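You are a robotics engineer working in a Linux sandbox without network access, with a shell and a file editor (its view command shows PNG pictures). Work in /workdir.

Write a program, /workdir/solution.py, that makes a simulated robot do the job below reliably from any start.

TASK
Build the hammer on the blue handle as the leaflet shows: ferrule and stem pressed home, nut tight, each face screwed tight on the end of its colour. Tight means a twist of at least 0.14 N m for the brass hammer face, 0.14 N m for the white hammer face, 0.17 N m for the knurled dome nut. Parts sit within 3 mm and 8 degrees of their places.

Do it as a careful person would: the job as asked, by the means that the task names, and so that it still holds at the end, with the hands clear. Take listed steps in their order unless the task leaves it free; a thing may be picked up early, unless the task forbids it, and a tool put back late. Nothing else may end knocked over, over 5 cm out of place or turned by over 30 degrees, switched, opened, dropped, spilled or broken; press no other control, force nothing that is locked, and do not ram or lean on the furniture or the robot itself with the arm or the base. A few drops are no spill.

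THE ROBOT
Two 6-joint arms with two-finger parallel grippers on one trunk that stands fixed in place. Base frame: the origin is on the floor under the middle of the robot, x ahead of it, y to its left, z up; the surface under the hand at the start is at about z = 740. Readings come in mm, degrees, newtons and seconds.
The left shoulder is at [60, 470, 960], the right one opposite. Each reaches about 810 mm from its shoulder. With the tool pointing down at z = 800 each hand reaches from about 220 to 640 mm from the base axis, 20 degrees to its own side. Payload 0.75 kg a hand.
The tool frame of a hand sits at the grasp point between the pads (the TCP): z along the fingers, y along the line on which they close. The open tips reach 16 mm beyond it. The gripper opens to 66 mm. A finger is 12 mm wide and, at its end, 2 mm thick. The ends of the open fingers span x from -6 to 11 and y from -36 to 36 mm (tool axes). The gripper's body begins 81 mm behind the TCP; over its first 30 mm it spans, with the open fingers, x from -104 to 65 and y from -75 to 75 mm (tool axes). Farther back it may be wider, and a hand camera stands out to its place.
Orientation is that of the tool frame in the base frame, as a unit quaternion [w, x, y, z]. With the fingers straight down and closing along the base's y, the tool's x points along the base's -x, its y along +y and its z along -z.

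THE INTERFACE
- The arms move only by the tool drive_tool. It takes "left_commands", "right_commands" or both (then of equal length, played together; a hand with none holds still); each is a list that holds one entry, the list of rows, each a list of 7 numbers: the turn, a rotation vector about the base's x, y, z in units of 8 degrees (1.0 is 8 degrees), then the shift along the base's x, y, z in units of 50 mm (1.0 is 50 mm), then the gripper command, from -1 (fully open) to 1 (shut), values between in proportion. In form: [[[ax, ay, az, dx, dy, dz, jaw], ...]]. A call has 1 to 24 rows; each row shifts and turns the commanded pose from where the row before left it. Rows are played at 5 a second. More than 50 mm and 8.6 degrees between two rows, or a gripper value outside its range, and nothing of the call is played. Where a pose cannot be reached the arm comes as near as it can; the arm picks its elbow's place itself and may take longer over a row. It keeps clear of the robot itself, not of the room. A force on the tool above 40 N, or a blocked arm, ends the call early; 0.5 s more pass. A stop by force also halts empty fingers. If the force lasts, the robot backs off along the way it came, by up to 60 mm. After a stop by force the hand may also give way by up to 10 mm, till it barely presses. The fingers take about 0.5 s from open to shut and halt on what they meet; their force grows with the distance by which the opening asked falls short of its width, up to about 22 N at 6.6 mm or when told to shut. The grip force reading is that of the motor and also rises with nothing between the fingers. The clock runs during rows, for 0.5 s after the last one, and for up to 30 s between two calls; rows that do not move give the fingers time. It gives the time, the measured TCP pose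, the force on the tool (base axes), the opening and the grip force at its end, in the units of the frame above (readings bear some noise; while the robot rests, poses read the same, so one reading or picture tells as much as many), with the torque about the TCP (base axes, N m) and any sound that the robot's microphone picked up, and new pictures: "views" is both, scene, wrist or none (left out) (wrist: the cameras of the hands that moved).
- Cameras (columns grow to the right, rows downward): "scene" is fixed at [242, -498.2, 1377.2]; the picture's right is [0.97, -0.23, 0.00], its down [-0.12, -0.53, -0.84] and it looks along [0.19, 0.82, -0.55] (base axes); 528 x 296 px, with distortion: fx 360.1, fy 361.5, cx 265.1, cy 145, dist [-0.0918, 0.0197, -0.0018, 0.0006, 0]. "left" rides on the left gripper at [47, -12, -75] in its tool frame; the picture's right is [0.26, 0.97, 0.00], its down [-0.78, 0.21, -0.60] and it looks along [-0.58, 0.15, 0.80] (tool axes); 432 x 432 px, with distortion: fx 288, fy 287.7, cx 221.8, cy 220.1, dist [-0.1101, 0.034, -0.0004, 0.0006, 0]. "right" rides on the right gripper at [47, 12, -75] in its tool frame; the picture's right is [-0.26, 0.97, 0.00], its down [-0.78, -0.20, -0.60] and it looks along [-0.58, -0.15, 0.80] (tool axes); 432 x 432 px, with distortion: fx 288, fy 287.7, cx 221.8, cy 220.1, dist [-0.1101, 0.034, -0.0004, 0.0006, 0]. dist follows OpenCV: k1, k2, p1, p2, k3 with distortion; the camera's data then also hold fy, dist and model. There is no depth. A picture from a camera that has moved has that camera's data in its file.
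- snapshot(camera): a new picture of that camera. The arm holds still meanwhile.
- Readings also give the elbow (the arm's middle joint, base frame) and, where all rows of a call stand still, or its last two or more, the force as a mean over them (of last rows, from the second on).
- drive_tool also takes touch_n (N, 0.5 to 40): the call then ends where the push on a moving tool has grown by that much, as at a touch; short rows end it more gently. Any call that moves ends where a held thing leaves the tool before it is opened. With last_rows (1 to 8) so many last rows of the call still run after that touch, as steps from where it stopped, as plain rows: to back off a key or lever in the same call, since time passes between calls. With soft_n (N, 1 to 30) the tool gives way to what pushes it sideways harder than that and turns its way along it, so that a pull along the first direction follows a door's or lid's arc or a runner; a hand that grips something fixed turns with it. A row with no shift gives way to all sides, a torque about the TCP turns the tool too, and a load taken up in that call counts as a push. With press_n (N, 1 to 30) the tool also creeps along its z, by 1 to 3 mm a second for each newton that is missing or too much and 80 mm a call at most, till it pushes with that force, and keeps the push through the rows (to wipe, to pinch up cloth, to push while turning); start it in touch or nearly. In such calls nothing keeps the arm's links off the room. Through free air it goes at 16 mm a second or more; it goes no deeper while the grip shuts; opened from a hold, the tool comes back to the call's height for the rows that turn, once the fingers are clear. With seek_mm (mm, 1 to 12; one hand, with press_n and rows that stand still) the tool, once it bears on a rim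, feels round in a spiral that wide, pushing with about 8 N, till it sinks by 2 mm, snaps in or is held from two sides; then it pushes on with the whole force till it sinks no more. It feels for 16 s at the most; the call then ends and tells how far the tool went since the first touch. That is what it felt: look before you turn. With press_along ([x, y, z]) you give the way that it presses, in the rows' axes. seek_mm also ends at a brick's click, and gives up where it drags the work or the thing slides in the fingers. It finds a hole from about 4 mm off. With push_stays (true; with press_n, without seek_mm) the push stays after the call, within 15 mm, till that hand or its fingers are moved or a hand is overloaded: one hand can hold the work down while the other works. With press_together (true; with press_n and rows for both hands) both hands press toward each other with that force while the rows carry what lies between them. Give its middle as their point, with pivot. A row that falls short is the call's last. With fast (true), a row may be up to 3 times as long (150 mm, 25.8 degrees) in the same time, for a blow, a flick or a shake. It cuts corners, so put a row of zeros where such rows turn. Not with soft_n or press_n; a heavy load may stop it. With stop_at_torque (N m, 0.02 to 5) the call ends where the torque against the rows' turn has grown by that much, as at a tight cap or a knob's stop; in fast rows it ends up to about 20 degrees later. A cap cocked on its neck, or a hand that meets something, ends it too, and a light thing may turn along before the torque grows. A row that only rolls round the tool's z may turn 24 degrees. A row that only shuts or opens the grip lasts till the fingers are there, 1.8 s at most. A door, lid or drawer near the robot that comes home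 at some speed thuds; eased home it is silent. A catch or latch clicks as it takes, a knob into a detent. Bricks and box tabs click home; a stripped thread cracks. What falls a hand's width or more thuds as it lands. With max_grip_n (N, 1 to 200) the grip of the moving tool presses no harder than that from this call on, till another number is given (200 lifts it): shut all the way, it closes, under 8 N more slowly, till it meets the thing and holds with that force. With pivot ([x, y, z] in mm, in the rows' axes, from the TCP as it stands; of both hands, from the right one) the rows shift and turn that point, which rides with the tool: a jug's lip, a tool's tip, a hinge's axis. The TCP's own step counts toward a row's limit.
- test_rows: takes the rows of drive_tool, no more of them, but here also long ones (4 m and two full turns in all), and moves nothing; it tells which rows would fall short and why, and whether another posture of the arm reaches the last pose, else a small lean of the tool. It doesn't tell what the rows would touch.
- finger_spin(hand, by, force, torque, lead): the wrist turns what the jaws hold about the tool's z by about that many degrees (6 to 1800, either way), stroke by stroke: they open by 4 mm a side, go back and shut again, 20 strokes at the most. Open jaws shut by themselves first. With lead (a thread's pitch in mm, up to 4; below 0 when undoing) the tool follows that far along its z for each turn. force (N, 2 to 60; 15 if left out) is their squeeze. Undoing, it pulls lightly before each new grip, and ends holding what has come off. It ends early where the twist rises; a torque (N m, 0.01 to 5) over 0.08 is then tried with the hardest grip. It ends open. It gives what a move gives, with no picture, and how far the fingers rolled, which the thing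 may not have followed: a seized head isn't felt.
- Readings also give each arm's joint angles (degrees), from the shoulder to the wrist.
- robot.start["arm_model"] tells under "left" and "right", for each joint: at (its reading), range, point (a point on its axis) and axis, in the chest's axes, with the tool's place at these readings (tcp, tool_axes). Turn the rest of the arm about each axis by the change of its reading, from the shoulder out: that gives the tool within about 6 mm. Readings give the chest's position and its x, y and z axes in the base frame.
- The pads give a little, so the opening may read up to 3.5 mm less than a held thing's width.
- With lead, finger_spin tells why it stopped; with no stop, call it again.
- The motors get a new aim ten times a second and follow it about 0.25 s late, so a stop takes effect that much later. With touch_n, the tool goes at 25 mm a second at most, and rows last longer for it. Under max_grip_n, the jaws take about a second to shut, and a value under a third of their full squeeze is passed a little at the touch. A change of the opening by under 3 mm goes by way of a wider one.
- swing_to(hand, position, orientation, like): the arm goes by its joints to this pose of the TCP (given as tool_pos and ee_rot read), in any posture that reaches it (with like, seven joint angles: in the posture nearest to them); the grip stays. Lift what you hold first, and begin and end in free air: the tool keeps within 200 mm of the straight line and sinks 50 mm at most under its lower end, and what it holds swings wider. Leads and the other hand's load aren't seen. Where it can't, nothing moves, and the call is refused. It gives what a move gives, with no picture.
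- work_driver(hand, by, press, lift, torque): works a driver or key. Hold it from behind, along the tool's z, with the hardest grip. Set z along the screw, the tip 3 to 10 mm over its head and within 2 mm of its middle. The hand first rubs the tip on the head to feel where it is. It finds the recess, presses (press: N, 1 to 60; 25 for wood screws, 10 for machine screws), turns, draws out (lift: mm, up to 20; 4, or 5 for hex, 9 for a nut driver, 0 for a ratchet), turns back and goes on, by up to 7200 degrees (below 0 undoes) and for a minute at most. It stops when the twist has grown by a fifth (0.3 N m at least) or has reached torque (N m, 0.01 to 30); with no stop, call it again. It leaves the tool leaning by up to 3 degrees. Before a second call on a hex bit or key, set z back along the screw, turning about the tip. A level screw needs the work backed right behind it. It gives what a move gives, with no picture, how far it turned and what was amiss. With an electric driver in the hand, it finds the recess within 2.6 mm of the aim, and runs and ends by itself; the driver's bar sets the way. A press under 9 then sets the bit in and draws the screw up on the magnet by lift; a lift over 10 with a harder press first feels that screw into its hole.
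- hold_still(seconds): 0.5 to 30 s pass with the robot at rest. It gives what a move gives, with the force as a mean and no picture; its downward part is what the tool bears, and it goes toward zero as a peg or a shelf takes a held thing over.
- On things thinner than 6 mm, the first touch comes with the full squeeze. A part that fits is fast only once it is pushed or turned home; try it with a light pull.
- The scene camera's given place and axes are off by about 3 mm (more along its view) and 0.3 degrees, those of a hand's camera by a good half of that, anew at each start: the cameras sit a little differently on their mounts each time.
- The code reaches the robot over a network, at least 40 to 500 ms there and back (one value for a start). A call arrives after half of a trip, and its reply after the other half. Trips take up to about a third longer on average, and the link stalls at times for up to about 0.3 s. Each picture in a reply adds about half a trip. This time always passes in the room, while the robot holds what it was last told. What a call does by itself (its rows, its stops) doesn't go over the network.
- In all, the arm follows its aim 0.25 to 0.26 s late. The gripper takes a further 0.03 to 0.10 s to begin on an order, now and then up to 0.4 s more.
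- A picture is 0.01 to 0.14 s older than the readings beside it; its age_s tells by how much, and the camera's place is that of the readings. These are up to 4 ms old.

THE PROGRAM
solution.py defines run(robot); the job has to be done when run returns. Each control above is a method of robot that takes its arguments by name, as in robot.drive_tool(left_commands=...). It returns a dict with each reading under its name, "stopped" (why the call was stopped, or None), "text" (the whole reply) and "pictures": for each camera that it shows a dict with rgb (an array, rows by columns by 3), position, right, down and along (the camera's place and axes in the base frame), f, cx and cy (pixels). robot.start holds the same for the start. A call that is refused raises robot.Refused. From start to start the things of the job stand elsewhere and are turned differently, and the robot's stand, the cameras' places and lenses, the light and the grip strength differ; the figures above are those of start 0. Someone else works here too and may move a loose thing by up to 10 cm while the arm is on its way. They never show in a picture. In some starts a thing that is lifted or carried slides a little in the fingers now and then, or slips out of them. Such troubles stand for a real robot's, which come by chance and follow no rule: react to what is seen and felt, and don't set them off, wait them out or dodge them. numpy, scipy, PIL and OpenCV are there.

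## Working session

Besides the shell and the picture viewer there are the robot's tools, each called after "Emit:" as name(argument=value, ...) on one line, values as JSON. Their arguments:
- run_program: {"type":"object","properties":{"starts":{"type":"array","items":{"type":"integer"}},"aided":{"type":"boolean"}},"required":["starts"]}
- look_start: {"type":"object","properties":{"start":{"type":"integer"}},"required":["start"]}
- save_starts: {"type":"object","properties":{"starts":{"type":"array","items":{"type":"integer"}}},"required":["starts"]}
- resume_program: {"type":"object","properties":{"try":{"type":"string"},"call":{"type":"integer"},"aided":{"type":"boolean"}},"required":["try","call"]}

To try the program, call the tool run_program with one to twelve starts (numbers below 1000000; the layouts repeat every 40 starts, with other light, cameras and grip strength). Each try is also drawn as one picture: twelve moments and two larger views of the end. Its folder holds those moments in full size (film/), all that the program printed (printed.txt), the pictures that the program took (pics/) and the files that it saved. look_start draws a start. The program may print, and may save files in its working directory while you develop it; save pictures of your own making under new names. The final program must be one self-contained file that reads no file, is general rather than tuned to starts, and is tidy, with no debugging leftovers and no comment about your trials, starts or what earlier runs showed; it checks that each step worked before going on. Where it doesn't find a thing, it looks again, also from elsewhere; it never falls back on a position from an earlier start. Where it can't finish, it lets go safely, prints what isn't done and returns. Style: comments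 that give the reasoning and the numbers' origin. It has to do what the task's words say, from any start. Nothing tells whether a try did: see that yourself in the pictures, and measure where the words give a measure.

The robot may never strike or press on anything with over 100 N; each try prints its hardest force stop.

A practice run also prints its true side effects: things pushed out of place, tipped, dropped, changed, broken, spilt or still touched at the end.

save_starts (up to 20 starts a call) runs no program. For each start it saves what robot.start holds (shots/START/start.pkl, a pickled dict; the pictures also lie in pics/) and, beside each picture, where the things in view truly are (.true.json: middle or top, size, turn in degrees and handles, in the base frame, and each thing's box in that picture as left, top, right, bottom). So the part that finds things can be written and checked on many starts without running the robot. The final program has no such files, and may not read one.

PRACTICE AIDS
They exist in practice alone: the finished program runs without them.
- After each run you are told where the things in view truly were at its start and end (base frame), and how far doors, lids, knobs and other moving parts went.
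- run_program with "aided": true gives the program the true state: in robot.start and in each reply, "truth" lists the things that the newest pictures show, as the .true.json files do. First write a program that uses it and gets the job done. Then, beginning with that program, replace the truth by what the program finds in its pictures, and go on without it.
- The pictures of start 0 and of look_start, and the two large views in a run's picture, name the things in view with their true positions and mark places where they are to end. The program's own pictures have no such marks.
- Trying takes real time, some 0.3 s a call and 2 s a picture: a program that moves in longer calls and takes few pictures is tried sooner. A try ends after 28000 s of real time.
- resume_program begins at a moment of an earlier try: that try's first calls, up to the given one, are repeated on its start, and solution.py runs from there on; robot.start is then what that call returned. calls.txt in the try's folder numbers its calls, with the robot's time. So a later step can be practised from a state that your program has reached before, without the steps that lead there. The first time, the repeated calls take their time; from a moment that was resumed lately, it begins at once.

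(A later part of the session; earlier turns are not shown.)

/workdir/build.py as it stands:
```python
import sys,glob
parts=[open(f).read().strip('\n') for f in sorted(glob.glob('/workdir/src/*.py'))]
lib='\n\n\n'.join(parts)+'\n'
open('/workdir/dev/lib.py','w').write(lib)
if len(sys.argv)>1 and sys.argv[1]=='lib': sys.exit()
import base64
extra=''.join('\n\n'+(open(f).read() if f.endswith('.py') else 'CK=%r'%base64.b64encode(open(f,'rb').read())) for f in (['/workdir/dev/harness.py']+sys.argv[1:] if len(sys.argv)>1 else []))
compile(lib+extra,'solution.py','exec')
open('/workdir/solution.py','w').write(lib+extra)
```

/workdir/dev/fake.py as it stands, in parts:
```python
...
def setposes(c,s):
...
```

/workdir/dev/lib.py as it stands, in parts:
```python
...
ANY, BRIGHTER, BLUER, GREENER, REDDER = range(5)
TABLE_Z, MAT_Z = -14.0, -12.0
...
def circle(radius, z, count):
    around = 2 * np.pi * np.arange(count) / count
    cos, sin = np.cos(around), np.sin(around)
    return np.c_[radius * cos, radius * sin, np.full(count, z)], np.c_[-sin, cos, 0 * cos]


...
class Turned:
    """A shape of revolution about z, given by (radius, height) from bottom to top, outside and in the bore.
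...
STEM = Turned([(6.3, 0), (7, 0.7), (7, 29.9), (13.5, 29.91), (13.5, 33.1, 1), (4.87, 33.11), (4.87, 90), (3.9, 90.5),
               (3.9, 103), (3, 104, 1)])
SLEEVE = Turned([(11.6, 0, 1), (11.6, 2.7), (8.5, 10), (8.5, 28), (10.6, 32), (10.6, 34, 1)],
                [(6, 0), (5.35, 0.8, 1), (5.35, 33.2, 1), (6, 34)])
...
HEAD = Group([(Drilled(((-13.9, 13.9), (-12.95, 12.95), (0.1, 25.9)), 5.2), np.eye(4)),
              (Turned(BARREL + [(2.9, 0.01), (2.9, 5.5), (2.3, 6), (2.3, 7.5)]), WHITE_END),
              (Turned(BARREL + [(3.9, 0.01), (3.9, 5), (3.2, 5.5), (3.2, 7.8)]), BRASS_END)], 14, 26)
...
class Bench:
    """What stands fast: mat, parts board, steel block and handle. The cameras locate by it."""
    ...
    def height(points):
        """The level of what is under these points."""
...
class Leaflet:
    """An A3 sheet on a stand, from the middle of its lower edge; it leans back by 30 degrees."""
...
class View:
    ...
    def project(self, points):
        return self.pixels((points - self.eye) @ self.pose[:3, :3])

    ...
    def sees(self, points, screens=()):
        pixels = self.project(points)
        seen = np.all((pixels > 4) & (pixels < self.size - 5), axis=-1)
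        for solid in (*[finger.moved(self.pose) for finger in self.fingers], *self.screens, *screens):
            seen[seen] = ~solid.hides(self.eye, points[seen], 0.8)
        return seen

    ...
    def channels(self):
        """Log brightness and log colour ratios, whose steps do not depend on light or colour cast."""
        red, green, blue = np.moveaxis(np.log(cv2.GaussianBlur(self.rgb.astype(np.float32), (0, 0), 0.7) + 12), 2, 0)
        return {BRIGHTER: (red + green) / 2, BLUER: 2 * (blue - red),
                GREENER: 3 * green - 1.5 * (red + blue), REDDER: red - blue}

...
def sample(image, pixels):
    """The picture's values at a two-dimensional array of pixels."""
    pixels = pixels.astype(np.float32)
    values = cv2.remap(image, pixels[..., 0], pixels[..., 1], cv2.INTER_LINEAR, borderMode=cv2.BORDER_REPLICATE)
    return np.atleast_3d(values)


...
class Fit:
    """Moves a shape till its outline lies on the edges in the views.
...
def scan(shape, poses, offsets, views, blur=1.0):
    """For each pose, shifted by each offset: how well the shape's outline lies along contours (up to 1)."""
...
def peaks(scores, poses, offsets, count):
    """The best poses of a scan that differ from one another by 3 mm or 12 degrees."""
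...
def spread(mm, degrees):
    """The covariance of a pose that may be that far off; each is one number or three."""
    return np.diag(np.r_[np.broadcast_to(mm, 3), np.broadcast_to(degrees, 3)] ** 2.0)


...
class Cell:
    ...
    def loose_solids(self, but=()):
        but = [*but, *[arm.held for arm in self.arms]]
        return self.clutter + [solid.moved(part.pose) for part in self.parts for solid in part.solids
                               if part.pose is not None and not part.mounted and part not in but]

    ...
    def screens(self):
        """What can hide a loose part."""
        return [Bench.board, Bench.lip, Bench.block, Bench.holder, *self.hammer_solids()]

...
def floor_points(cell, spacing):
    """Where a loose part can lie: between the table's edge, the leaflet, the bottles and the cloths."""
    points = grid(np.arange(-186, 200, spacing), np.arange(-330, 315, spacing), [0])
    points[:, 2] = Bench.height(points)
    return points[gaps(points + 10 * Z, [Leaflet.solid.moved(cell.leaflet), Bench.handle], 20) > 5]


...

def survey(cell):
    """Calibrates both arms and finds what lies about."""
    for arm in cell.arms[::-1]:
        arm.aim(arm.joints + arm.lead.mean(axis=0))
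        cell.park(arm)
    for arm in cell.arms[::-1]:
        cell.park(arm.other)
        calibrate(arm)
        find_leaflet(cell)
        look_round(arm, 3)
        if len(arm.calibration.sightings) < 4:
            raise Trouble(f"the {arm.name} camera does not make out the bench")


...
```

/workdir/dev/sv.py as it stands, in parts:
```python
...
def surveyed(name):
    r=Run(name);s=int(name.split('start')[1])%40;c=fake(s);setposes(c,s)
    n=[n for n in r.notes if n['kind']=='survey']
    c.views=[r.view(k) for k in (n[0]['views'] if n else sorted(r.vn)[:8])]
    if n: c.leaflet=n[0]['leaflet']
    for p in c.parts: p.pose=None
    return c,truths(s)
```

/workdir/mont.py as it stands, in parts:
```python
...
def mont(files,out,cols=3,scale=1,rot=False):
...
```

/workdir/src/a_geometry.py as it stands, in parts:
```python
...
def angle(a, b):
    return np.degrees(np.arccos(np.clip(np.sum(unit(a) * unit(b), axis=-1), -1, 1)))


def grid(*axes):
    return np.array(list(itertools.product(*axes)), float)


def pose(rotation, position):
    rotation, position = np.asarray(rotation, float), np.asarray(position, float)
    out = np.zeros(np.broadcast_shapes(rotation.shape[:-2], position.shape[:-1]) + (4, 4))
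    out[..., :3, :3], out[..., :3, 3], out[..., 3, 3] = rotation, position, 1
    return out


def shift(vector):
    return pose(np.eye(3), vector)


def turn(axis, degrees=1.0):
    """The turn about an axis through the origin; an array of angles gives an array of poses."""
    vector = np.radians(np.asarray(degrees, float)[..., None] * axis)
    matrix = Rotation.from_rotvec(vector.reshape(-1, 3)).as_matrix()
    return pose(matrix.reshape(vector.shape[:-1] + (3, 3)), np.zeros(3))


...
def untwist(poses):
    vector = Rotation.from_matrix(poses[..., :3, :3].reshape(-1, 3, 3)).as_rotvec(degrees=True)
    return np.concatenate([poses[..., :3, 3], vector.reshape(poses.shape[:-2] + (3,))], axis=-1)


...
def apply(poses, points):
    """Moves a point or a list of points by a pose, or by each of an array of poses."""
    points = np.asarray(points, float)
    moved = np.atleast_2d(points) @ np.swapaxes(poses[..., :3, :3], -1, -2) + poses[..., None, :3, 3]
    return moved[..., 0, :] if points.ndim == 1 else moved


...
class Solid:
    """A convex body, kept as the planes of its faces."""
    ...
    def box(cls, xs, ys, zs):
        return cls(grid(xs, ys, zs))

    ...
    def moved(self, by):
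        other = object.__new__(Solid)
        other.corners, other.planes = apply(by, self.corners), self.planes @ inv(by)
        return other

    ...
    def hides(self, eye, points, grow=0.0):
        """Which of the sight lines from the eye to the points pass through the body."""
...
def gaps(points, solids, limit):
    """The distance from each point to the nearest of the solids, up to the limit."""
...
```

```bash
cd /workdir && cat > /tmp/rec.py <<'E'
from dev.sv import *
import time
def likely_spots(cell, rod):
    heights, radii, reach = ((9, 16, 26, 40, 60), [4.9], 14) if rod else ((7, 12, 17, 25, 33), (10, 12.5, 15), 2)
    points = (floor_points(cell, 3) + np.outer(heights, Z)[:, None]).reshape(-1, 3)
    points = points[gaps(points, cell.screens() + cell.loose_solids(), 10) > 3]
    total, count = np.zeros((2, len(points)))
    for view in cell.views:
        seen, edges = view.sees(points, cell.screens()), []
        pixels, sizes = view.project(points[seen]), np.outer(radii, view.focal[0] / apply(inv(view.pose), points[seen])[:, 2])
        for a in np.radians(np.arange(0, 360, 15)):
            normal = np.array([np.cos(a), np.sin(a)])
            kernel = (1 - abs(grid(*[range(-reach, reach + 1)] * 2) @ normal[::-1])).clip(0).reshape(2 * reach + 1, -1)
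            straight = cv2.filter2D(view.contours @ np.float32([np.cos(2 * a), np.sin(2 * a)]), -1, kernel / kernel.sum())
            u, v = np.rint(pixels + sizes[..., None] * normal).clip(0, view.size - 1).astype(int).T
            edges.append(cv2.dilate(straight.clip(0) ** 2, np.ones((3, 3)))[v, u].max(axis=1))
        total[seen] += np.minimum(edges[:12], edges[12:]).max(axis=0) if rod else np.mean(edges, axis=0)
        count += seen
    scores = total / (count + 0.5)
    for _ in range(18):
        spot = points[scores.argmax()]
        yield spot, scores.max()
        scores[norm((points - spot)[:, :2], axis=1) < 20] = 0
def job(name):
    c,t=surveyed(name);t0=time.time()
    out=[]
    for thin in (0,1):
        if thin: setposes(c,int(name.split('start')[1])%40);c.parts[1].pose=None
        for k,(P,s) in enumerate(likely_spots(c,thin)):
            nm=[n for n in t if norm((t[n]['c']-P)[:2])<(45 if thin and n=='stem' else 12)]
            if k<(5 if thin else 10): out.append('%s:%d'%(nm[0][:3]+('%d'%norm((t[nm[0]]['c']-P)[:2])) if nm else '-',100*s))
        out.append('|')
    print(name[9:],' '.join(out),'%.0fs'%(time.time()-t0),flush=True)
if __name__=='__main__':
    import multiprocessing as mp;cv2.setNumThreads(1)
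    mp.Pool(2).map(job,NEW+OLD[:4],1)
E
OMP_NUM_THREADS=1 OPENBLAS_NUM_THREADS=1 python3 /tmp/rec.py
```

```text
18 whi0:59 bra1:54 fer2:45 nut1:43 sle1:38 -:30 hea4:28 -:26 -:26 -:25 | -:48 -:40 -:38 -:36 -:36 | 7s
1 whi1:57 bra0:51 sle1:48 ste2:38 fer2:36 nut3:35 -:29 ora9:27 -:27 -:26 | -:45 -:39 -:38 -:38 -:36 | 7s
10 bra0:54 fer1:51 nut1:50 whi1:44 sle1:36 -:27 -:27 ste2:26 hea4:25 -:25 | -:40 -:39 -:37 -:37 -:36 | 7s
8 nut0:48 bra0:46 whi2:45 fer1:44 ste0:38 sle2:35 -:28 -:27 hea6:27 -:24 | -:52 -:50 -:41 -:37 -:36 | 8s
15 whi2:58 nut0:52 fer1:52 ste1:41 sle0:40 bra3:34 -:28 hea6:27 -:26 -:25 | -:46 -:43 -:40 -:40 -:40 | 7s
16 whi1:61 nut1:53 bra1:51 fer0:46 sle1:45 ste0:31 -:27 -:26 -:24 -:24 | -:51 -:51 -:50 -:49 -:46 | 7s
25 whi1:62 nut2:47 bra1:47 sle2:46 fer2:41 ste0:38 ora10:27 hea6:27 -:27 -:25 | -:42 -:33 -:33 -:32 -:31 | 8s
28 whi3:60 fer1:51 bra3:51 sle1:48 nut1:38 ste1:32 -:31 hea3:27 -:25 -:25 | -:57 -:55 -:55 -:54 -:53 | 7s
29 whi0:63 bra5:57 nut2:51 sle1:39 fer2:35 ste1:32 -:29 -:27 -:27 -:26 | -:51 -:43 -:39 -:35 -:32 | 8s
36 whi2:58 fer1:51 bra2:51 sle1:44 nut1:34 -:28 hea4:28 ora11:27 -:27 -:26 | -:49 -:46 -:43 -:42 -:42 | 8s
39 whi2:55 bra3:54 nut1:52 fer1:48 sle1:43 ste1:39 -:28 -:26 -:26 -:25 | -:44 -:40 -:39 -:39 -:37 | 7s
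24 whi2:58 nut1:54 bra1:46 ste0:44 fer1:39 hea3:28 sle9:27 -:26 -:26 -:26 | -:48 -:46 -:46 -:44 -:43 | 7s
0 fer1:51 whi3:49 bra2:47 nut1:44 ste1:33 sle2:33 -:30 -:28 -:27 -:26 | -:43 -:43 -:42 -:41 -:40 | 5s
34 bra0:54 sle1:41 fer1:40 whi3:38 ste1:36 nut1:32 -:30 -:28 hea6:26 -:25 | -:54 ste42:53 -:50 -:49 -:48 | 8s
19 whi2:53 bra1:50 fer2:46 -:30 -:30 nut5:29 -:29 -:27 -:27 ste2:27 | -:43 -:42 -:42 -:38 -:37 | 6s
27 fer1:52 bra5:47 nut2:46 ste2:44 sle1:31 -:31 -:31 -:31 -:29 -:28 | -:48 -:40 -:39 -:38 -:36 | 5s
21 whi1:62 bra2:54 fer1:50 ste1:42 sle1:41 nut0:38 -:27 -:27 -:25 -:25 | -:45 -:44 -:44 -:43 -:42 | 5s
```

```bash
cd /workdir && cat > /tmp/t4.py <<'E'
import sys;sys.path.insert(0,'/tmp')
from rec import *
for name in NEW[:3]:
    c,t=surveyed(name);setposes(c,int(name.split('start')[1])%40);c.parts[1].pose=None
    print(t['stem']['c'],' '.join('%s:%d'%(P.astype(int),100*s) for P,s in likely_spots(c,1)))
E
python3 /tmp/t4.py
```

```text
[166.   8.  23.] [ 174 -330    2]:48 [ 162 -309   26]:40 [108 177  30]:38 [102 -87  40]:36 [108 153  30]:36 [-6 57  9]:35 [ 153 -327   26]:35 [ 102 -114   40]:35 [ 168 -141   14]:34 [108 198  30]:32 [102 -63  40]:32 [102  -9  16]:32 [108  54  30]:31 [108  81  30]:30 [ 138 -306   46]:29 [ 198 -288   -5]:29 [168 123  48]:29 [ 168 -120   14]:28
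[-107.  -22.   52.] [ 165 -321   12]:45 [102 -69  16]:39 [ 102 -108   16]:38 [ 183 -330   -5]:38 [ 90 -51  40]:36 [ 93 -18  40]:36 [99 33 26]:35 [93 66 40]:34 [99 93 26]:34 [ 159 -300   26]:33 [ 90 -90  40]:32 [  99 -171   26]:32 [99  9 26]:31 [  93 -141   40]:30 [ 195 -261   12]:30 [ 129 -321   46]:30 [ 198 -285   -5]:30 [102 204  16]:30
[-117.    9.   52.] [ 165 -330   12]:52 [ 156 -312   26]:50 [ 153 -291   46]:41 [102  69  40]:37 [ 180 -315   -5]:36 [ 126 -330   46]:35 [102 117  40]:34 [93 18 40]:34 [  99 -183   26]:33 [ 99 -30  26]:33 [102  90  40]:32 [99 -3 26]:32 [102 153  40]:32 [ 198 -285   -5]:31 [ 63 237  -3]:31 [99 45 26]:30 [ 81 -18  60]:29 [  90 -201   40]:29
```

```bash
cd /workdir && cat > /tmp/t4.py <<'E'
import sys;sys.path.insert(0,'/tmp')
from rec import *
def rods(cell,blur,eps):
    points = (floor_points(cell, 4) + np.outer((9,17,25,33,45,60), Z)[:, None]).reshape(-1, 3)
    points = points[gaps(points, cell.screens() + cell.loose_solids(), 10) > 7]
    total, count = np.zeros((2, len(points)))
    for view in cell.views:
        seen = view.sees(points, cell.screens())
        u,v=np.rint(view.project(points[seen])).astype(int).T
        total[seen]+=np.log(norm(cv2.GaussianBlur(view.contours,(0,0),blur),axis=2)[v,u]/eps+1);count+=seen
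    scores = total / (count + 0.5)
    for _ in range(14):
        spot = points[scores.argmax()]
        yield spot, scores.max()
        scores[norm((points - spot)[:, :2], axis=1) < 20] = 0
for name in NEW[:8]:
    c,t=surveyed(name);setposes(c,int(name.split('start')[1])%40);c.parts[1].pose=None
    for b,e in ((4,.1),):
      print(name[9:],' '.join(('STEM' if norm((P-t['stem']['c'])[:2]*(1 if '18' not in name else (.2,1)))<10 else '')+'%d,%d,%d:%d'%(*P,100*s) for P,s in rods(c,b,e)))
E
python3 /tmp/t4.py
```

```text
18 170,-330,11:185 170,-310,11:183 154,-298,31:175 150,-322,31:168 190,-330,-5:166 194,-286,3:166 18,58,9:164 -10,58,9:164 -62,-282,-5:159 98,-10,9:158 -30,58,17:157 -14,-58,9:156 194,-310,-5:156 6,-58,9:155
1 170,-314,11:183 182,-330,-5:179 154,-298,31:175 154,-326,31:173 198,-286,3:171 182,-274,19:161 18,58,9:160 142,-282,46:159 -6,58,9:158 -70,-182,9:157 138,-310,46:157 134,282,-5:155 190,-310,-5:155 6,-58,17:154
8 170,-302,11:176 170,-322,11:173 150,-306,31:166 90,-54,9:165 198,-282,11:163 194,-302,-5:163 150,-326,31:163 190,-330,-5:160 94,-74,9:159 134,282,-5:157 94,-26,9:156 146,-286,46:156 94,-6,9:155 18,58,9:155
10 170,-322,11:172 162,-302,19:169 198,-302,-5:161 150,-318,31:160 198,-282,11:158 154,-282,46:152 122,-314,46:152 -18,58,17:152 190,-330,3:151 142,-34,21:151 18,62,9:150 134,282,-5:150 142,-166,21:148 178,-282,3:148
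15 170,-306,11:181 178,-330,3:172 150,-306,31:168 198,-282,3:166 158,-326,19:162 182,-270,19:160 -62,-282,-5:158 54,206,9:158 198,-258,31:157 190,-310,-5:156 94,-62,9:156 6,-58,9:156 94,-42,9:155 58,238,-3:155
16 162,-310,19:175 162,-330,19:171 22,62,9:170 182,-330,-5:167 -14,58,9:166 194,-286,3:164 130,26,33:159 178,-262,31:158 134,46,33:157 90,-58,9:155 130,-174,21:155 26,-282,-5:155 142,-310,46:154 90,-78,9:154
25 170,-306,11:176 178,-326,-5:166 150,-302,31:162 -66,-278,-5:155 198,-294,-5:154 158,-322,19:152 182,-282,11:151 18,-274,-5:150 162,-274,31:148 -86,-270,-5:147 62,238,-3:147 198,-270,11:145 94,-66,9:144 -90,-106,9:144
28 170,-318,11:184 154,-302,31:180 186,-330,-5:176 154,-330,31:173 198,-286,3:172 138,-314,46:164 138,-290,46:163 90,-62,9:163 194,-266,19:162 142,-18,21:162 90,-82,9:157 26,-282,-5:156 142,38,13:156 178,-278,11:155
```

```bash
cd /workdir && cat > /tmp/t4.py <<'E'
import sys;sys.path.insert(0,'/tmp')
from rec import *
def feat(view,mode):
    g=view.channels[BRIGHTER]
    if mode==0:
        a,d=cv2.Sobel(g,-1,1,0)/8,cv2.Sobel(g,-1,0,1)/8
        return np.sqrt(norm(cv2.GaussianBlur(np.dstack([a*a-d*d,2*a*d]),(0,0),2.5),axis=2))
    if mode==1:
        return cv2.GaussianBlur(abs(g-cv2.GaussianBlur(g,(0,0),1.5)),(0,0),2.5)*2
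    if mode==2:
        m=cv2.medianBlur(view.rgb,31).astype(np.float32)
        return cv2.GaussianBlur(norm(np.log((view.rgb+12.)/(m+12)),axis=2),(0,0),2)/4
def rods(cell,mode):
    points = (floor_points(cell, 4) + np.outer((9,17,25,33,45,60), Z)[:, None]).reshape(-1, 3)
    points = points[gaps(points, cell.screens() + cell.loose_solids(), 10) > 7]
    vals=np.full((len(cell.views),len(points)),np.nan)
    for k,view in enumerate(cell.views):
        seen = view.sees(points, cell.screens())
        u,v=np.rint(view.project(points[seen])).astype(int).T
        vals[k,seen]=np.log(feat(view,mode)[v,u]/.01+1e-1)
    scores = np.nansum(vals,0) / (np.isfinite(vals).sum(0) + 0.5)
    for _ in range(8):
        spot = points[scores.argmax()]
        yield spot, scores.max()
        scores[norm((points - spot)[:, :2], axis=1) < 20] = 0
for name in NEW[:6]:
    c,t=surveyed(name);setposes(c,int(name.split('start')[1])%40);c.parts[1].pose=None
    for m in (0,1,2):
      print(name[9:],' '.join(('STEM' if norm((P-t['stem']['c'])[:2]*(1 if '18' not in name else (.2,1)))<10 else '')+'%d,%d,%d:%d'%(*P,100*s) for P,s in rods(c,m)))
E
python3 /tmp/t4.py
```

```text
18 166,126,48:287 STEM130,6,5:286 78,-182,45:269 -74,234,13:267 38,158,39:266 154,-70,33:264 110,30,30:263 126,-322,19:262
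18 STEM130,6,5:310 78,-186,45:298 STEM150,6,21:290 -74,234,13:287 34,-114,45:280 166,126,48:279 38,158,39:271 126,-322,19:263
18 166,122,48:335 38,162,39:334 78,-186,45:318 78,-286,-5:309 126,-330,11:295 158,-66,33:291 -82,238,13:290 166,-102,33:290
1 126,-326,19:279 34,-114,45:276 14,-282,-5:273 142,106,48:269 -50,78,45:269 142,282,-5:267 82,-330,19:267 -78,-282,-5:265
1 -54,82,45:307 34,-114,45:302 142,102,48:285 86,-330,19:281 STEM-110,-22,33:280 30,-134,53:279 126,-326,19:276 -18,-22,81:273
1 -54,82,45:335 126,-330,11:322 90,-330,19:319 130,-286,-5:315 2,-278,-5:315 -82,-278,-5:309 74,-286,-5:305 122,-310,19:304
8 22,-118,60:288 2,-278,3:286 86,130,45:272 42,-118,45:272 -82,-278,3:268 102,98,33:267 94,150,45:267 138,282,-5:267
8 22,-118,60:306 42,-118,45:304 86,130,45:303 2,-278,3:293 STEM-118,10,33:277 34,-138,53:277 98,90,33:271 190,294,3:270
8 114,-330,19:316 2,-274,3:312 86,130,45:312 -94,254,11:310 -82,-278,-5:303 74,-286,-5:300 -22,-282,-5:300 134,-330,3:298
10 190,-222,48:279 142,-98,21:268 34,-118,45:266 122,-326,19:263 142,282,-5:262 -66,-286,-5:259 102,-90,60:259 106,-10,33:259
10 -14,-18,96:284 34,-118,45:277 190,-222,48:276 82,126,45:276 142,-98,21:271 106,-6,33:270 STEM70,26,60:264 34,-138,53:263
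10 -122,86,25:319 38,162,39:308 74,-286,-5:294 82,126,45:293 134,-126,33:289 126,-330,11:289 -62,-266,19:286 142,-106,21:285
15 -2,-286,-5:274 126,-326,19:265 42,-118,45:264 -74,-282,-5:263 198,-226,48:259 STEM-2,82,60:250 -126,-186,45:250 10,-270,19:250
15 42,-118,45:293 -2,-22,81:271 -2,-282,-5:270 26,-206,25:265 -126,-186,45:258 126,-326,19:257 STEM6,78,60:256 -2,22,81:253
15 -2,-282,-5:313 126,-330,11:304 -70,-282,-5:303 78,-286,-5:302 42,-118,45:288 -34,190,25:285 10,-266,19:284 122,-310,19:284
16 82,-274,11:303 134,94,48:282 94,-82,60:278 -102,-282,-5:275 114,94,66:274 102,-102,45:273 126,-326,19:268 86,-254,11:268
16 -70,-254,11:314 82,-274,11:289 -6,-22,96:289 26,-118,45:288 134,94,33:287 94,-82,60:279 -98,-38,45:277 114,94,66:271
16 -98,-38,45:322 -98,-282,-5:317 86,-262,11:316 134,94,48:310 130,-22,5:309 130,10,5:306 70,-274,11:304 90,-282,-5:300
```

```bash
cd /workdir && sed -i 's/    scores = np.nansum.*/    scores = np.where(np.isfinite(vals).sum(0)>2,np.sort(vals,0)[:2].mean(0),0)*((points[:,1]>-270))/; s/for m in (0,1,2)/for m in (1,)/; s/NEW\[:6\]/NEW/; s/range(8)/range(5)/' /tmp/t4.py && python3 /tmp/t4.py; cat > /tmp/t5.py <<'E'
from dev.sv import *
ims=[]
for name in NEW[:4]:
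    c,t=surveyed(name)
    xs,ys=np.arange(320,-220,-1.5),np.arange(-200,-480,-1.5)
    P=grid(xs,ys,[5]);A=np.full((len(c.views),len(P),3),np.nan)
    for k,v in enumerate(c.views):
        s=v.sees(P,c.screens());u,w=np.rint(v.project(P[s])).astype(int).T;A[k,s]=v.rgb[w,u,::-1]
    im=np.nan_to_num(np.nanmedian(A,0)).reshape(len(xs),len(ys),3).astype(np.uint8)
    for x in range(-200,301,50):
        for y in range(-450,-200,50): cv2.circle(im,(int((-200-y)/1.5),int((320-x)/1.5)),1+(x==0 and y==-300),(0,255,255),-1)
    ims.append(im)
mont(ims,'v/a.png',4,1.5,0)
E
python3 -W ignore /tmp/t5.py
```

```text
18 STEM130,6,5:320 34,-114,45:302 -74,234,13:295 STEM150,6,13:292 78,-182,45:289
1 34,-118,45:293 -54,82,45:283 142,106,48:280 142,282,-5:275 -82,314,46:268
8 86,134,45:305 38,-114,45:290 38,-134,53:276 190,294,3:269 118,290,3:267
10 190,-222,48:290 -14,-18,96:279 142,-98,21:274 142,282,-5:273 34,-118,45:271
15 -2,-22,81:277 38,-118,45:270 190,294,3:268 134,282,3:259 -126,-186,45:254
16 -70,-254,11:319 130,94,48:303 190,294,3:282 26,-118,45:281 90,-266,11:276
25 -166,62,11:278 38,-118,45:272 190,294,3:272 138,282,-5:269 194,-230,13:264
28 130,-70,5:293 130,-90,5:292 130,-50,5:292 190,294,3:284 106,-118,45:280
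29 114,-114,30:319 -26,234,13:317 146,282,-5:300 38,-118,45:295 198,298,-5:288
36 198,298,-5:276 150,282,-5:276 38,-118,45:264 182,286,11:263 -2,-22,96:260
39 -26,182,45:300 34,158,39:288 142,86,21:285 150,282,-5:280 198,298,-5:279
24 -154,198,21:295 42,-122,45:280 138,282,-5:277 -186,206,-5:264 190,294,3:264
34 142,90,13:300 82,106,45:291 190,-222,48:280 142,-22,-3:278 142,-50,-3:276
```

View /workdir/v/a.png

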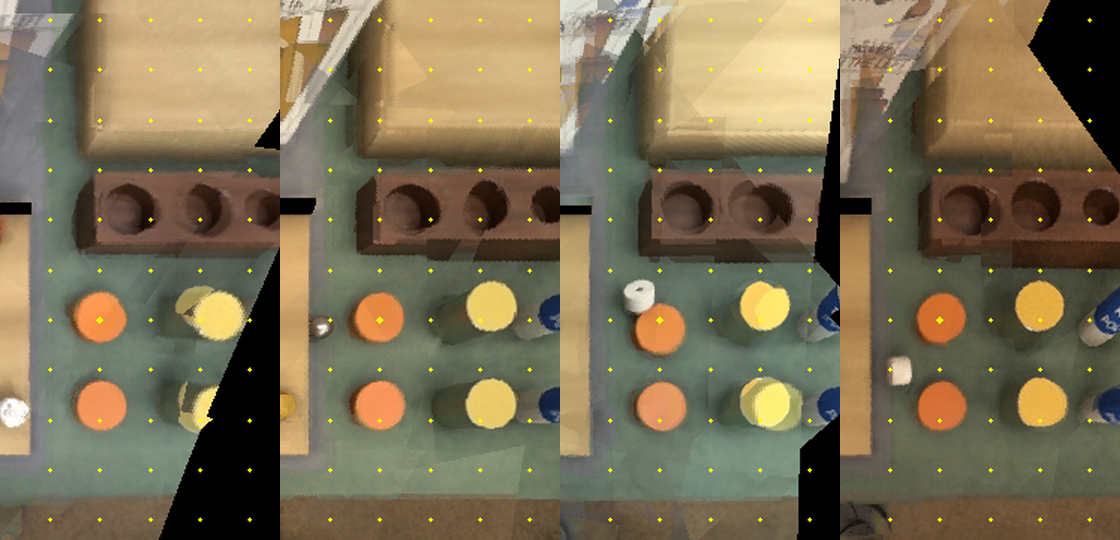

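```bash
cd /workdir && python3 - <<'E'
from dev.ed import sub
sub('b',"Solid.box((-190, 500), (-900, 900), (-60, TABLE_Z))","Solid.box((-177, 500), (-900, 900), (-60, TABLE_Z))")
sub('b',"""    floors = [table""","""    trays, rag = Solid.box((68, 400), (-900, -284), (-60, 20)), Solid.box((120, 400), (275, 900), (-60, 35))
    floors = [table""")
sub('b',"wall, bottles, cloths]","wall, bottles, cloths, trays, rag]")
sub('h',"""np.arange(-186, 200, spacing), np.arange(-330, 315, spacing), [0])""","""np.arange(-180, 200, spacing), np.arange(-340, 320, spacing), [0])""")
sub('h',"""[Leaflet.solid.moved(cell.leaflet), Bench.handle], 20) > 5]""","""[Leaflet.solid.moved(cell.leaflet), Bench.handle, *Bench.fixtures], 20) > 5]""")
E
python3 build.py lib; cat > /tmp/t4.py <<'E'
import sys;sys.path.insert(0,'/tmp')
from rec import *
def feat(view,mode):
    return cv2.dilate(cv2.morphologyEx(view.rgb.min(axis=2), cv2.MORPH_TOPHAT, np.ones((7,7))),np.ones((5,5))).clip(0,80)/80
def rods(cell,mode):
    points = (floor_points(cell, 3) + np.outer((7,12,17,25,33), Z)[:, None]).reshape(-1, 3)
    points = points[gaps(points, cell.screens() + cell.loose_solids(), 10) > 4]
    vals=np.full((len(cell.views),len(points)),np.nan)
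    for k,view in enumerate(cell.views):
        seen = view.sees(points, cell.screens())
        u,v=np.rint(view.project(points[seen])).astype(int).T
        vals[k,seen]=feat(view,mode)[v,u]
    scores = np.nansum(vals,0) / (np.isfinite(vals).sum(0) + 0.5)
    for _ in range(6):
        spot = points[scores.argmax()]
        yield spot, scores.max()
        scores[norm((points - spot)[:, :2], axis=1) < 20] = 0
for name in NEW[:8]:
    c,t=surveyed(name);L=c.leaflet;setposes(c,int(name.split('start')[1])%40);c.parts[1].pose=None;c.leaflet=L
    print(name[9:],untwist(L)[:2],' '.join(('STEM' if norm((P-t['stem']['c'])[:2]*(1 if '18' not in name else (.2,1)))<10 else '')+'%d,%d,%d:%d'%(*P,100*s) for P,s in rods(c,0)))
E
python3 /tmp/t4.py
```

```text
18 [177.12  19.14] STEM135,8,5:95 STEM165,5,21:94 114,284,19:80 45,-166,12:75 -126,-1,25:74 111,-4,28:70
1 [172.42  -5.98] -6,-241,13:87 171,-103,21:87 -117,53,7:86 -120,-46,7:85 -123,11,7:85 -117,32,7:85
8 [167.14  -4.01] 45,-286,-7:85 114,287,11:82 -120,53,7:80 30,-271,19:73 -90,269,3:73 -123,-46,7:73
10 [150.55   3.53] 36,-166,33:80 -51,-178,25:79 60,26,33:71 -12,-16,53:65 132,-31,-5:62 -120,-52,7:62
15 [165.41 -14.26] 18,-259,19:84 18,-283,-7:78 111,305,-7:74 108,-151,28:74 -81,113,25:71 108,-130,28:70
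16 [141.52  -8.74] -63,-253,11:87 75,80,33:84 -72,-274,-7:73 126,59,0:66 -120,-52,7:66 -120,26,7:65
25 [169.34 -15.75] -168,65,19:79 42,-166,12:71 168,-226,0:68 -120,-43,7:67 165,-139,21:66 3,269,3:63
28 [143.3   12.55] 45,-169,12:81 111,305,-7:75 108,89,28:68 126,-88,5:67 108,-109,33:67 -150,-190,21:67
```

```bash
cd /workdir && python3 - <<'E'
from dev.ed import sub
sub('h','''def survey(cell):''','''def roundness(view, points, radii=(10, 12.5, 15)):
    """How much of a ring of edges, of one of those radii, the picture shows round each point."""
    pixels, sizes, edges = view.project(points), np.outer(radii, view.focal[0] / apply(inv(view.pose), points)[:, 2]), []
    for a in np.radians(np.arange(0, 360, 22.5)):
        across = cv2.GaussianBlur(view.contours @ np.float32([np.cos(2 * a), np.sin(2 * a)]), (0, 0), 0.7).clip(0) ** 2
        u, v = np.rint(pixels + sizes[..., None] * (np.cos(a), np.sin(a))).clip(0, view.size - 1).astype(int).T
        edges.append(cv2.dilate(across, np.ones((3, 3)))[v, u].max(axis=1))
    return np.mean(edges, axis=0)


def glint(view, points):
    """How clear a narrow white highlight is at each point: bare steel has one, however it lies."""
    narrow = cv2.morphologyEx(view.rgb.min(axis=2), cv2.MORPH_TOPHAT, np.ones((7, 7)))
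    u, v = np.rint(view.project(points)).astype(int).T
    return cv2.dilate(narrow, np.ones((5, 5)))[v, u].clip(0, 80)


def likely_spots(cell, cue, count):
    """The free places where the pictures agree best on that cue."""
    points = (floor_points(cell, 3) + np.outer((7, 12, 17, 25, 33), Z)[:, None]).reshape(-1, 3)
    points = points[gaps(points, cell.screens() + cell.loose_solids(), 10) > 4]
    totals, counts = np.zeros((2, len(points)))
    for view in cell.views:
        seen = view.sees(points, cell.screens())
        totals[seen] += cue(view, points[seen])
        counts += seen
    scores = totals / (counts + 0.5)
    for _ in range(count):
        spot = points[scores.argmax()]
        scores[norm((points - spot)[:, :2], axis=1) < 20] = 0
        if gaps(spot, cell.loose_solids(), 10) > 4:
            yield spot


def views_of(cell, spot):
    """The nearest pictures that show the spot."""
    views = sorted((copy(view) for view in cell.views), key=lambda view: norm(view.eye - spot))
    for view in views:
        view.screens = [solid for solid in view.screens + cell.screens() if solid.hides(view.eye, spot, 70)]
    return [view for view in views if view.sees(spot[None])[0]][:6]


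def warmth(views, points):
    """The log of red over blue at those points: below 0.6 for white, black and steel, above it for brass and copper."""
    return np.median([sample(view.channels[REDDER], view.project(points)[None]) for view in views])


def attitudes(shape):
    """The ways it can be turned, about 20 degrees apart."""
    if shape is HEAD:
        return (turn(Z, np.arange(-90, 90, 15))[:, None] @ turn(Y, [0, 90])).reshape(-1, 4, 4)
    rings = [(tilt, int(16 * np.sin(np.radians(tilt))) + 1) for tilt in np.linspace(0, 180, 9)]
    return np.concatenate([turn(Z, 360 * np.arange(count) / count) @ turn(Y, tilt) for tilt, count in rings])


def guesses(part, spot, views):
    """Rough poses in which the part could lie at the spot."""
    steps = np.arange(-6, 7, 2)
    if part.shape is STEM:  # too long for coarse turns: first a piece of its shank, then the place along that
        poses, offsets = shift(spot) @ attitudes(SHANK)[:53] @ shift(-15 * Z), grid(*[steps[1:-1]] * 3)
        start = peaks(scan(SHANK, poses, offsets, views[:4], 1.3), poses, offsets, 1)[0]
        shank = Fit(SHANK, start, views, spread(3, 10), (4, 3, 2), start @ shift(15 * Z)).pose
        slides = np.outer(np.arange(-80, 11, 1.5), shank[:3, 2])
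        searches = [([shank], slides), ([shank @ shift(30 * Z) @ turn(X, 180)], -slides),
                    ([shift([*spot[:2], Bench.height(spot)])], grid(steps, steps, [0]))]
        return [peaks(scan(STEM, *search, views), *search, 1)[0] for search in searches]
    poses = attitudes(part.shape) @ shift(-part.shape.length / 2 * Z)
    poses = shift(spot * (1, 1, 0) - np.outer(apply(poses, part.skin)[..., 2].min(axis=1), Z)) @ poses
    # Beside the board it may lean on the board's edge or on a lid, which is as high.
    floors = Bench.height(spot + circle(16, 0, 8)[0])
    offsets = grid(steps, steps, np.arange(floors.min() - 2, max(floors.max(), 0) + 1, 2)[:10])
    return peaks(scan(part.shape, poses, offsets, views[:4], 1.3), poses, offsets, 4)


def recognise(part, spot, views):
    """The best fit of the part at that spot; None if the colour there is not the part's."""
    def fitted(starts):
        fits = [Fit(part.shape, start, views, spread(3, 15), (4, 3, 2, 2), start @ middle) for start in starts]
        return max(fits, key=lambda fit: fit.count * (fit.support - 0.4))

    middle = shift(part.shape.length / 2 * Z)
    fit = fitted(guesses(part, spot, views))
    fit = fitted([fit.pose, fit.pose @ middle @ turn(X, 180) @ inv(middle)])
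    fit.warmth = warmth(views, apply(fit.pose, circle(part.width / 2 - 1.8, part.hold[2], 16)[0]))
    return fit


def survey(cell):''')
sub('b','''SLEEVE = Turned(''','''SHANK = Turned([(4.87, 0), (4.87, 30)])
SLEEVE = Turned(''')
sub('g',"[Bench.board, Bench.lip,","[Bench.board.moved(shift(-2 * Z)), Bench.lip,")
E
python3 build.py lib; cat > /tmp/t6.py <<'E'
from dev.sv import *
import time
def job(name):
    c,t=surveyed(name);t0=time.time();out=[]
    spots=list(likely_spots(c,roundness,16))
    for p in c.parts:
        d=[norm((s-t[p.name]['c'])[:2]) for s in spots];k=np.argmin(d);s=spots[k]
        if d[k]>15:
            out.append(p.name[:3]+' NOSPOT')
            if p.name!='stem': continue
            s=np.array([135.,8,5]) if '18' in name else t['stem']['c']-(0,0,20)
        f=recognise(p,s,views_of(c,s));tilt=angle(f.pose[:3,2],Z);tilt=180-tilt if p.name=='white face' else tilt
        out.append('%s#%d %d%% e%.1f t%d/%d'%(p.name[:3],k,100*f.support,norm(apply(f.pose,p.shape.length/2*Z)-t[p.name]['c']),tilt,t[p.name]['tilt']))
    print(name[9:],' | '.join(out),'%.0fs'%(time.time()-t0),flush=True)
if __name__=='__main__':
    import multiprocessing as mp;cv2.setNumThreads(1)
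    mp.Pool(2).map(job,NEW+OLD[:4],1)
E
OMP_NUM_THREADS=1 OPENBLAS_NUM_THREADS=1 python3 /tmp/t6.py
```

```text
18 fer#2 78% e1.2 t8/8 | ste NOSPOT | ste#11 60% e71.8 t38/54 | sle#4 88% e1.0 t0/0 | hea#5 88% e0.5 t0/90 | nut#3 82% e5.8 t178/0 | bra#1 85% e0.8 t0/0 | whi#0 84% e1.4 t0/0 10s
1 fer#3 76% e0.7 t39/39 | ste#4 86% e1.0 t0/0 | sle#1 89% e0.5 t0/0 | hea#6 86% e0.8 t1/90 | nut#5 78% e6.0 t174/0 | bra#2 87% e0.4 t1/0 | whi#0 88% e0.8 t1/0 11s
8 fer#3 85% e1.1 t4/5 | ste#4 82% e1.2 t0/0 | sle#5 86% e1.0 t0/0 | hea#6 87% e0.9 t0/90 | nut#0 83% e4.6 t179/0 | bra#2 82% e0.9 t1/0 | whi#1 89% e1.0 t36/37 10s
10 fer#1 71% e0.5 t0/0 | ste#6 67% e2.5 t0/0 | sle#4 70% e0.6 t0/0 | hea#5 84% e1.1 t0/90 | nut#2 79% e5.4 t177/0 | bra#0 75% e1.3 t2/0 | whi#3 83% e1.3 t100/99 10s
15 fer#2 78% e0.9 t0/0 | ste#4 82% e0.4 t0/0 | sle#3 88% e0.7 t0/0 | hea#6 86% e0.4 t0/90 | nut#1 82% e6.3 t177/0 | bra#5 52% e1.6 t34/90 | whi#0 88% e1.4 t0/0 10s
16 fer#3 75% e1.5 t3/0 | ste#5 77% e2.0 t0/0 | sle#4 86% e0.4 t0/0 | hea#7 87% e0.6 t0/90 | nut#1 74% e0.9 t173/176 | bra#2 83% e0.6 t1/0 | whi#0 73% e0.6 t6/180 11s
28 fer#2 78% e1.2 t2/180 | ste#6 84% e1.3 t0/0 | sle#3 88% e0.4 t0/0 | hea#5 85% e0.7 t0/90 | nut#4 66% e3.5 t139/35 | bra#1 82% e1.0 t0/0 | whi#0 89% e1.8 t1/0 11s
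25 fer#4 78% e1.1 t0/180 | ste#5 82% e0.8 t0/0 | sle#1 88% e0.7 t0/0 | hea#6 85% e0.8 t0/90 | nut#2 73% e0.6 t177/180 | bra#3 85% e0.5 t0/0 | whi#0 84% e1.0 t1/0 12s
36 fer#2 57% e3.6 t3/0 | ste#10 69% e1.0 t0/0 | sle#3 85% e0.5 t0/0 | hea#5 84% e0.8 t0/90 | nut#4 61% e2.7 t33/34 | bra#1 72% e0.5 t5/5 | whi#0 90% e1.0 t1/0 10s
29 fer#4 81% e0.5 t8/8 | ste#5 84% e0.9 t0/0 | sle#3 89% e1.2 t1/0 | hea#6 88% e1.0 t0/90 | nut#2 87% e5.4 t179/0 | bra#1 76% e0.7 t40/39 | whi#0 86% e1.6 t1/0 11s
39 fer#3 76% e0.6 t1/0 | ste#5 85% e1.1 t0/0 | sle#4 86% e0.6 t0/0 | hea#6 84% e0.7 t0/90 | nut#2 80% e5.5 t177/0 | bra#0 76% e1.6 t34/34 | whi#1 83% e0.7 t0/0 10s
24 fer#4 77% e0.7 t1/0 | ste#3 83% e1.7 t0/0 | sle#6 67% e1.0 t95/96 | hea#5 80% e0.7 t0/90 | nut#1 85% e5.7 t177/0 | bra#2 77% e0.3 t1/0 | whi#0 83% e0.9 t2/0 11s
34 fer#2 76% e0.6 t0/0 | ste#4 80% e1.1 t0/0 | sle#1 89% e0.9 t0/0 | hea#6 87% e0.6 t0/90 | nut#5 72% e4.6 t173/0 | bra#0 77% e0.3 t0/0 | whi#3 87% e1.7 t91/90 10s
0 fer#0 78% e0.6 t1/0 | ste#5 85% e0.9 t0/0 | sle#4 87% e1.0 t0/0 | hea#9 90% e0.6 t0/90 | nut#2 83% e0.4 t2/0 | bra#3 84% e0.7 t0/0 | whi#1 91% e1.3 t1/0 9s
27 fer#0 67% e0.5 t2/0 | ste#3 82% e0.7 t0/0 | sle#4 85% e1.2 t0/0 | hea#12 83% e1.0 t0/90 | nut#1 84% e7.3 t168/0 | bra#2 75% e1.7 t2/173 | whi#5 74% e15.3 t41/90 9s
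19 fer#2 80% e0.9 t1/0 | ste#10 79% e1.1 t0/0 | sle#3 88% e0.8 t95/96 | hea#7 84% e0.9 t0/90 | nut#4 69% e6.9 t146/0 | bra#1 78% e0.6 t0/0 | whi#0 90% e1.3 t1/0 10s
21 fer#2 65% e0.8 t1/0 | ste#4 81% e0.9 t0/0 | sle#3 89% e0.9 t0/0 | hea#6 88% e0.8 t0/90 | nut#5 76% e5.0 t172/0 | bra#1 87% e0.4 t0/0 | whi#0 84% e1.7 t1/0 9s
```

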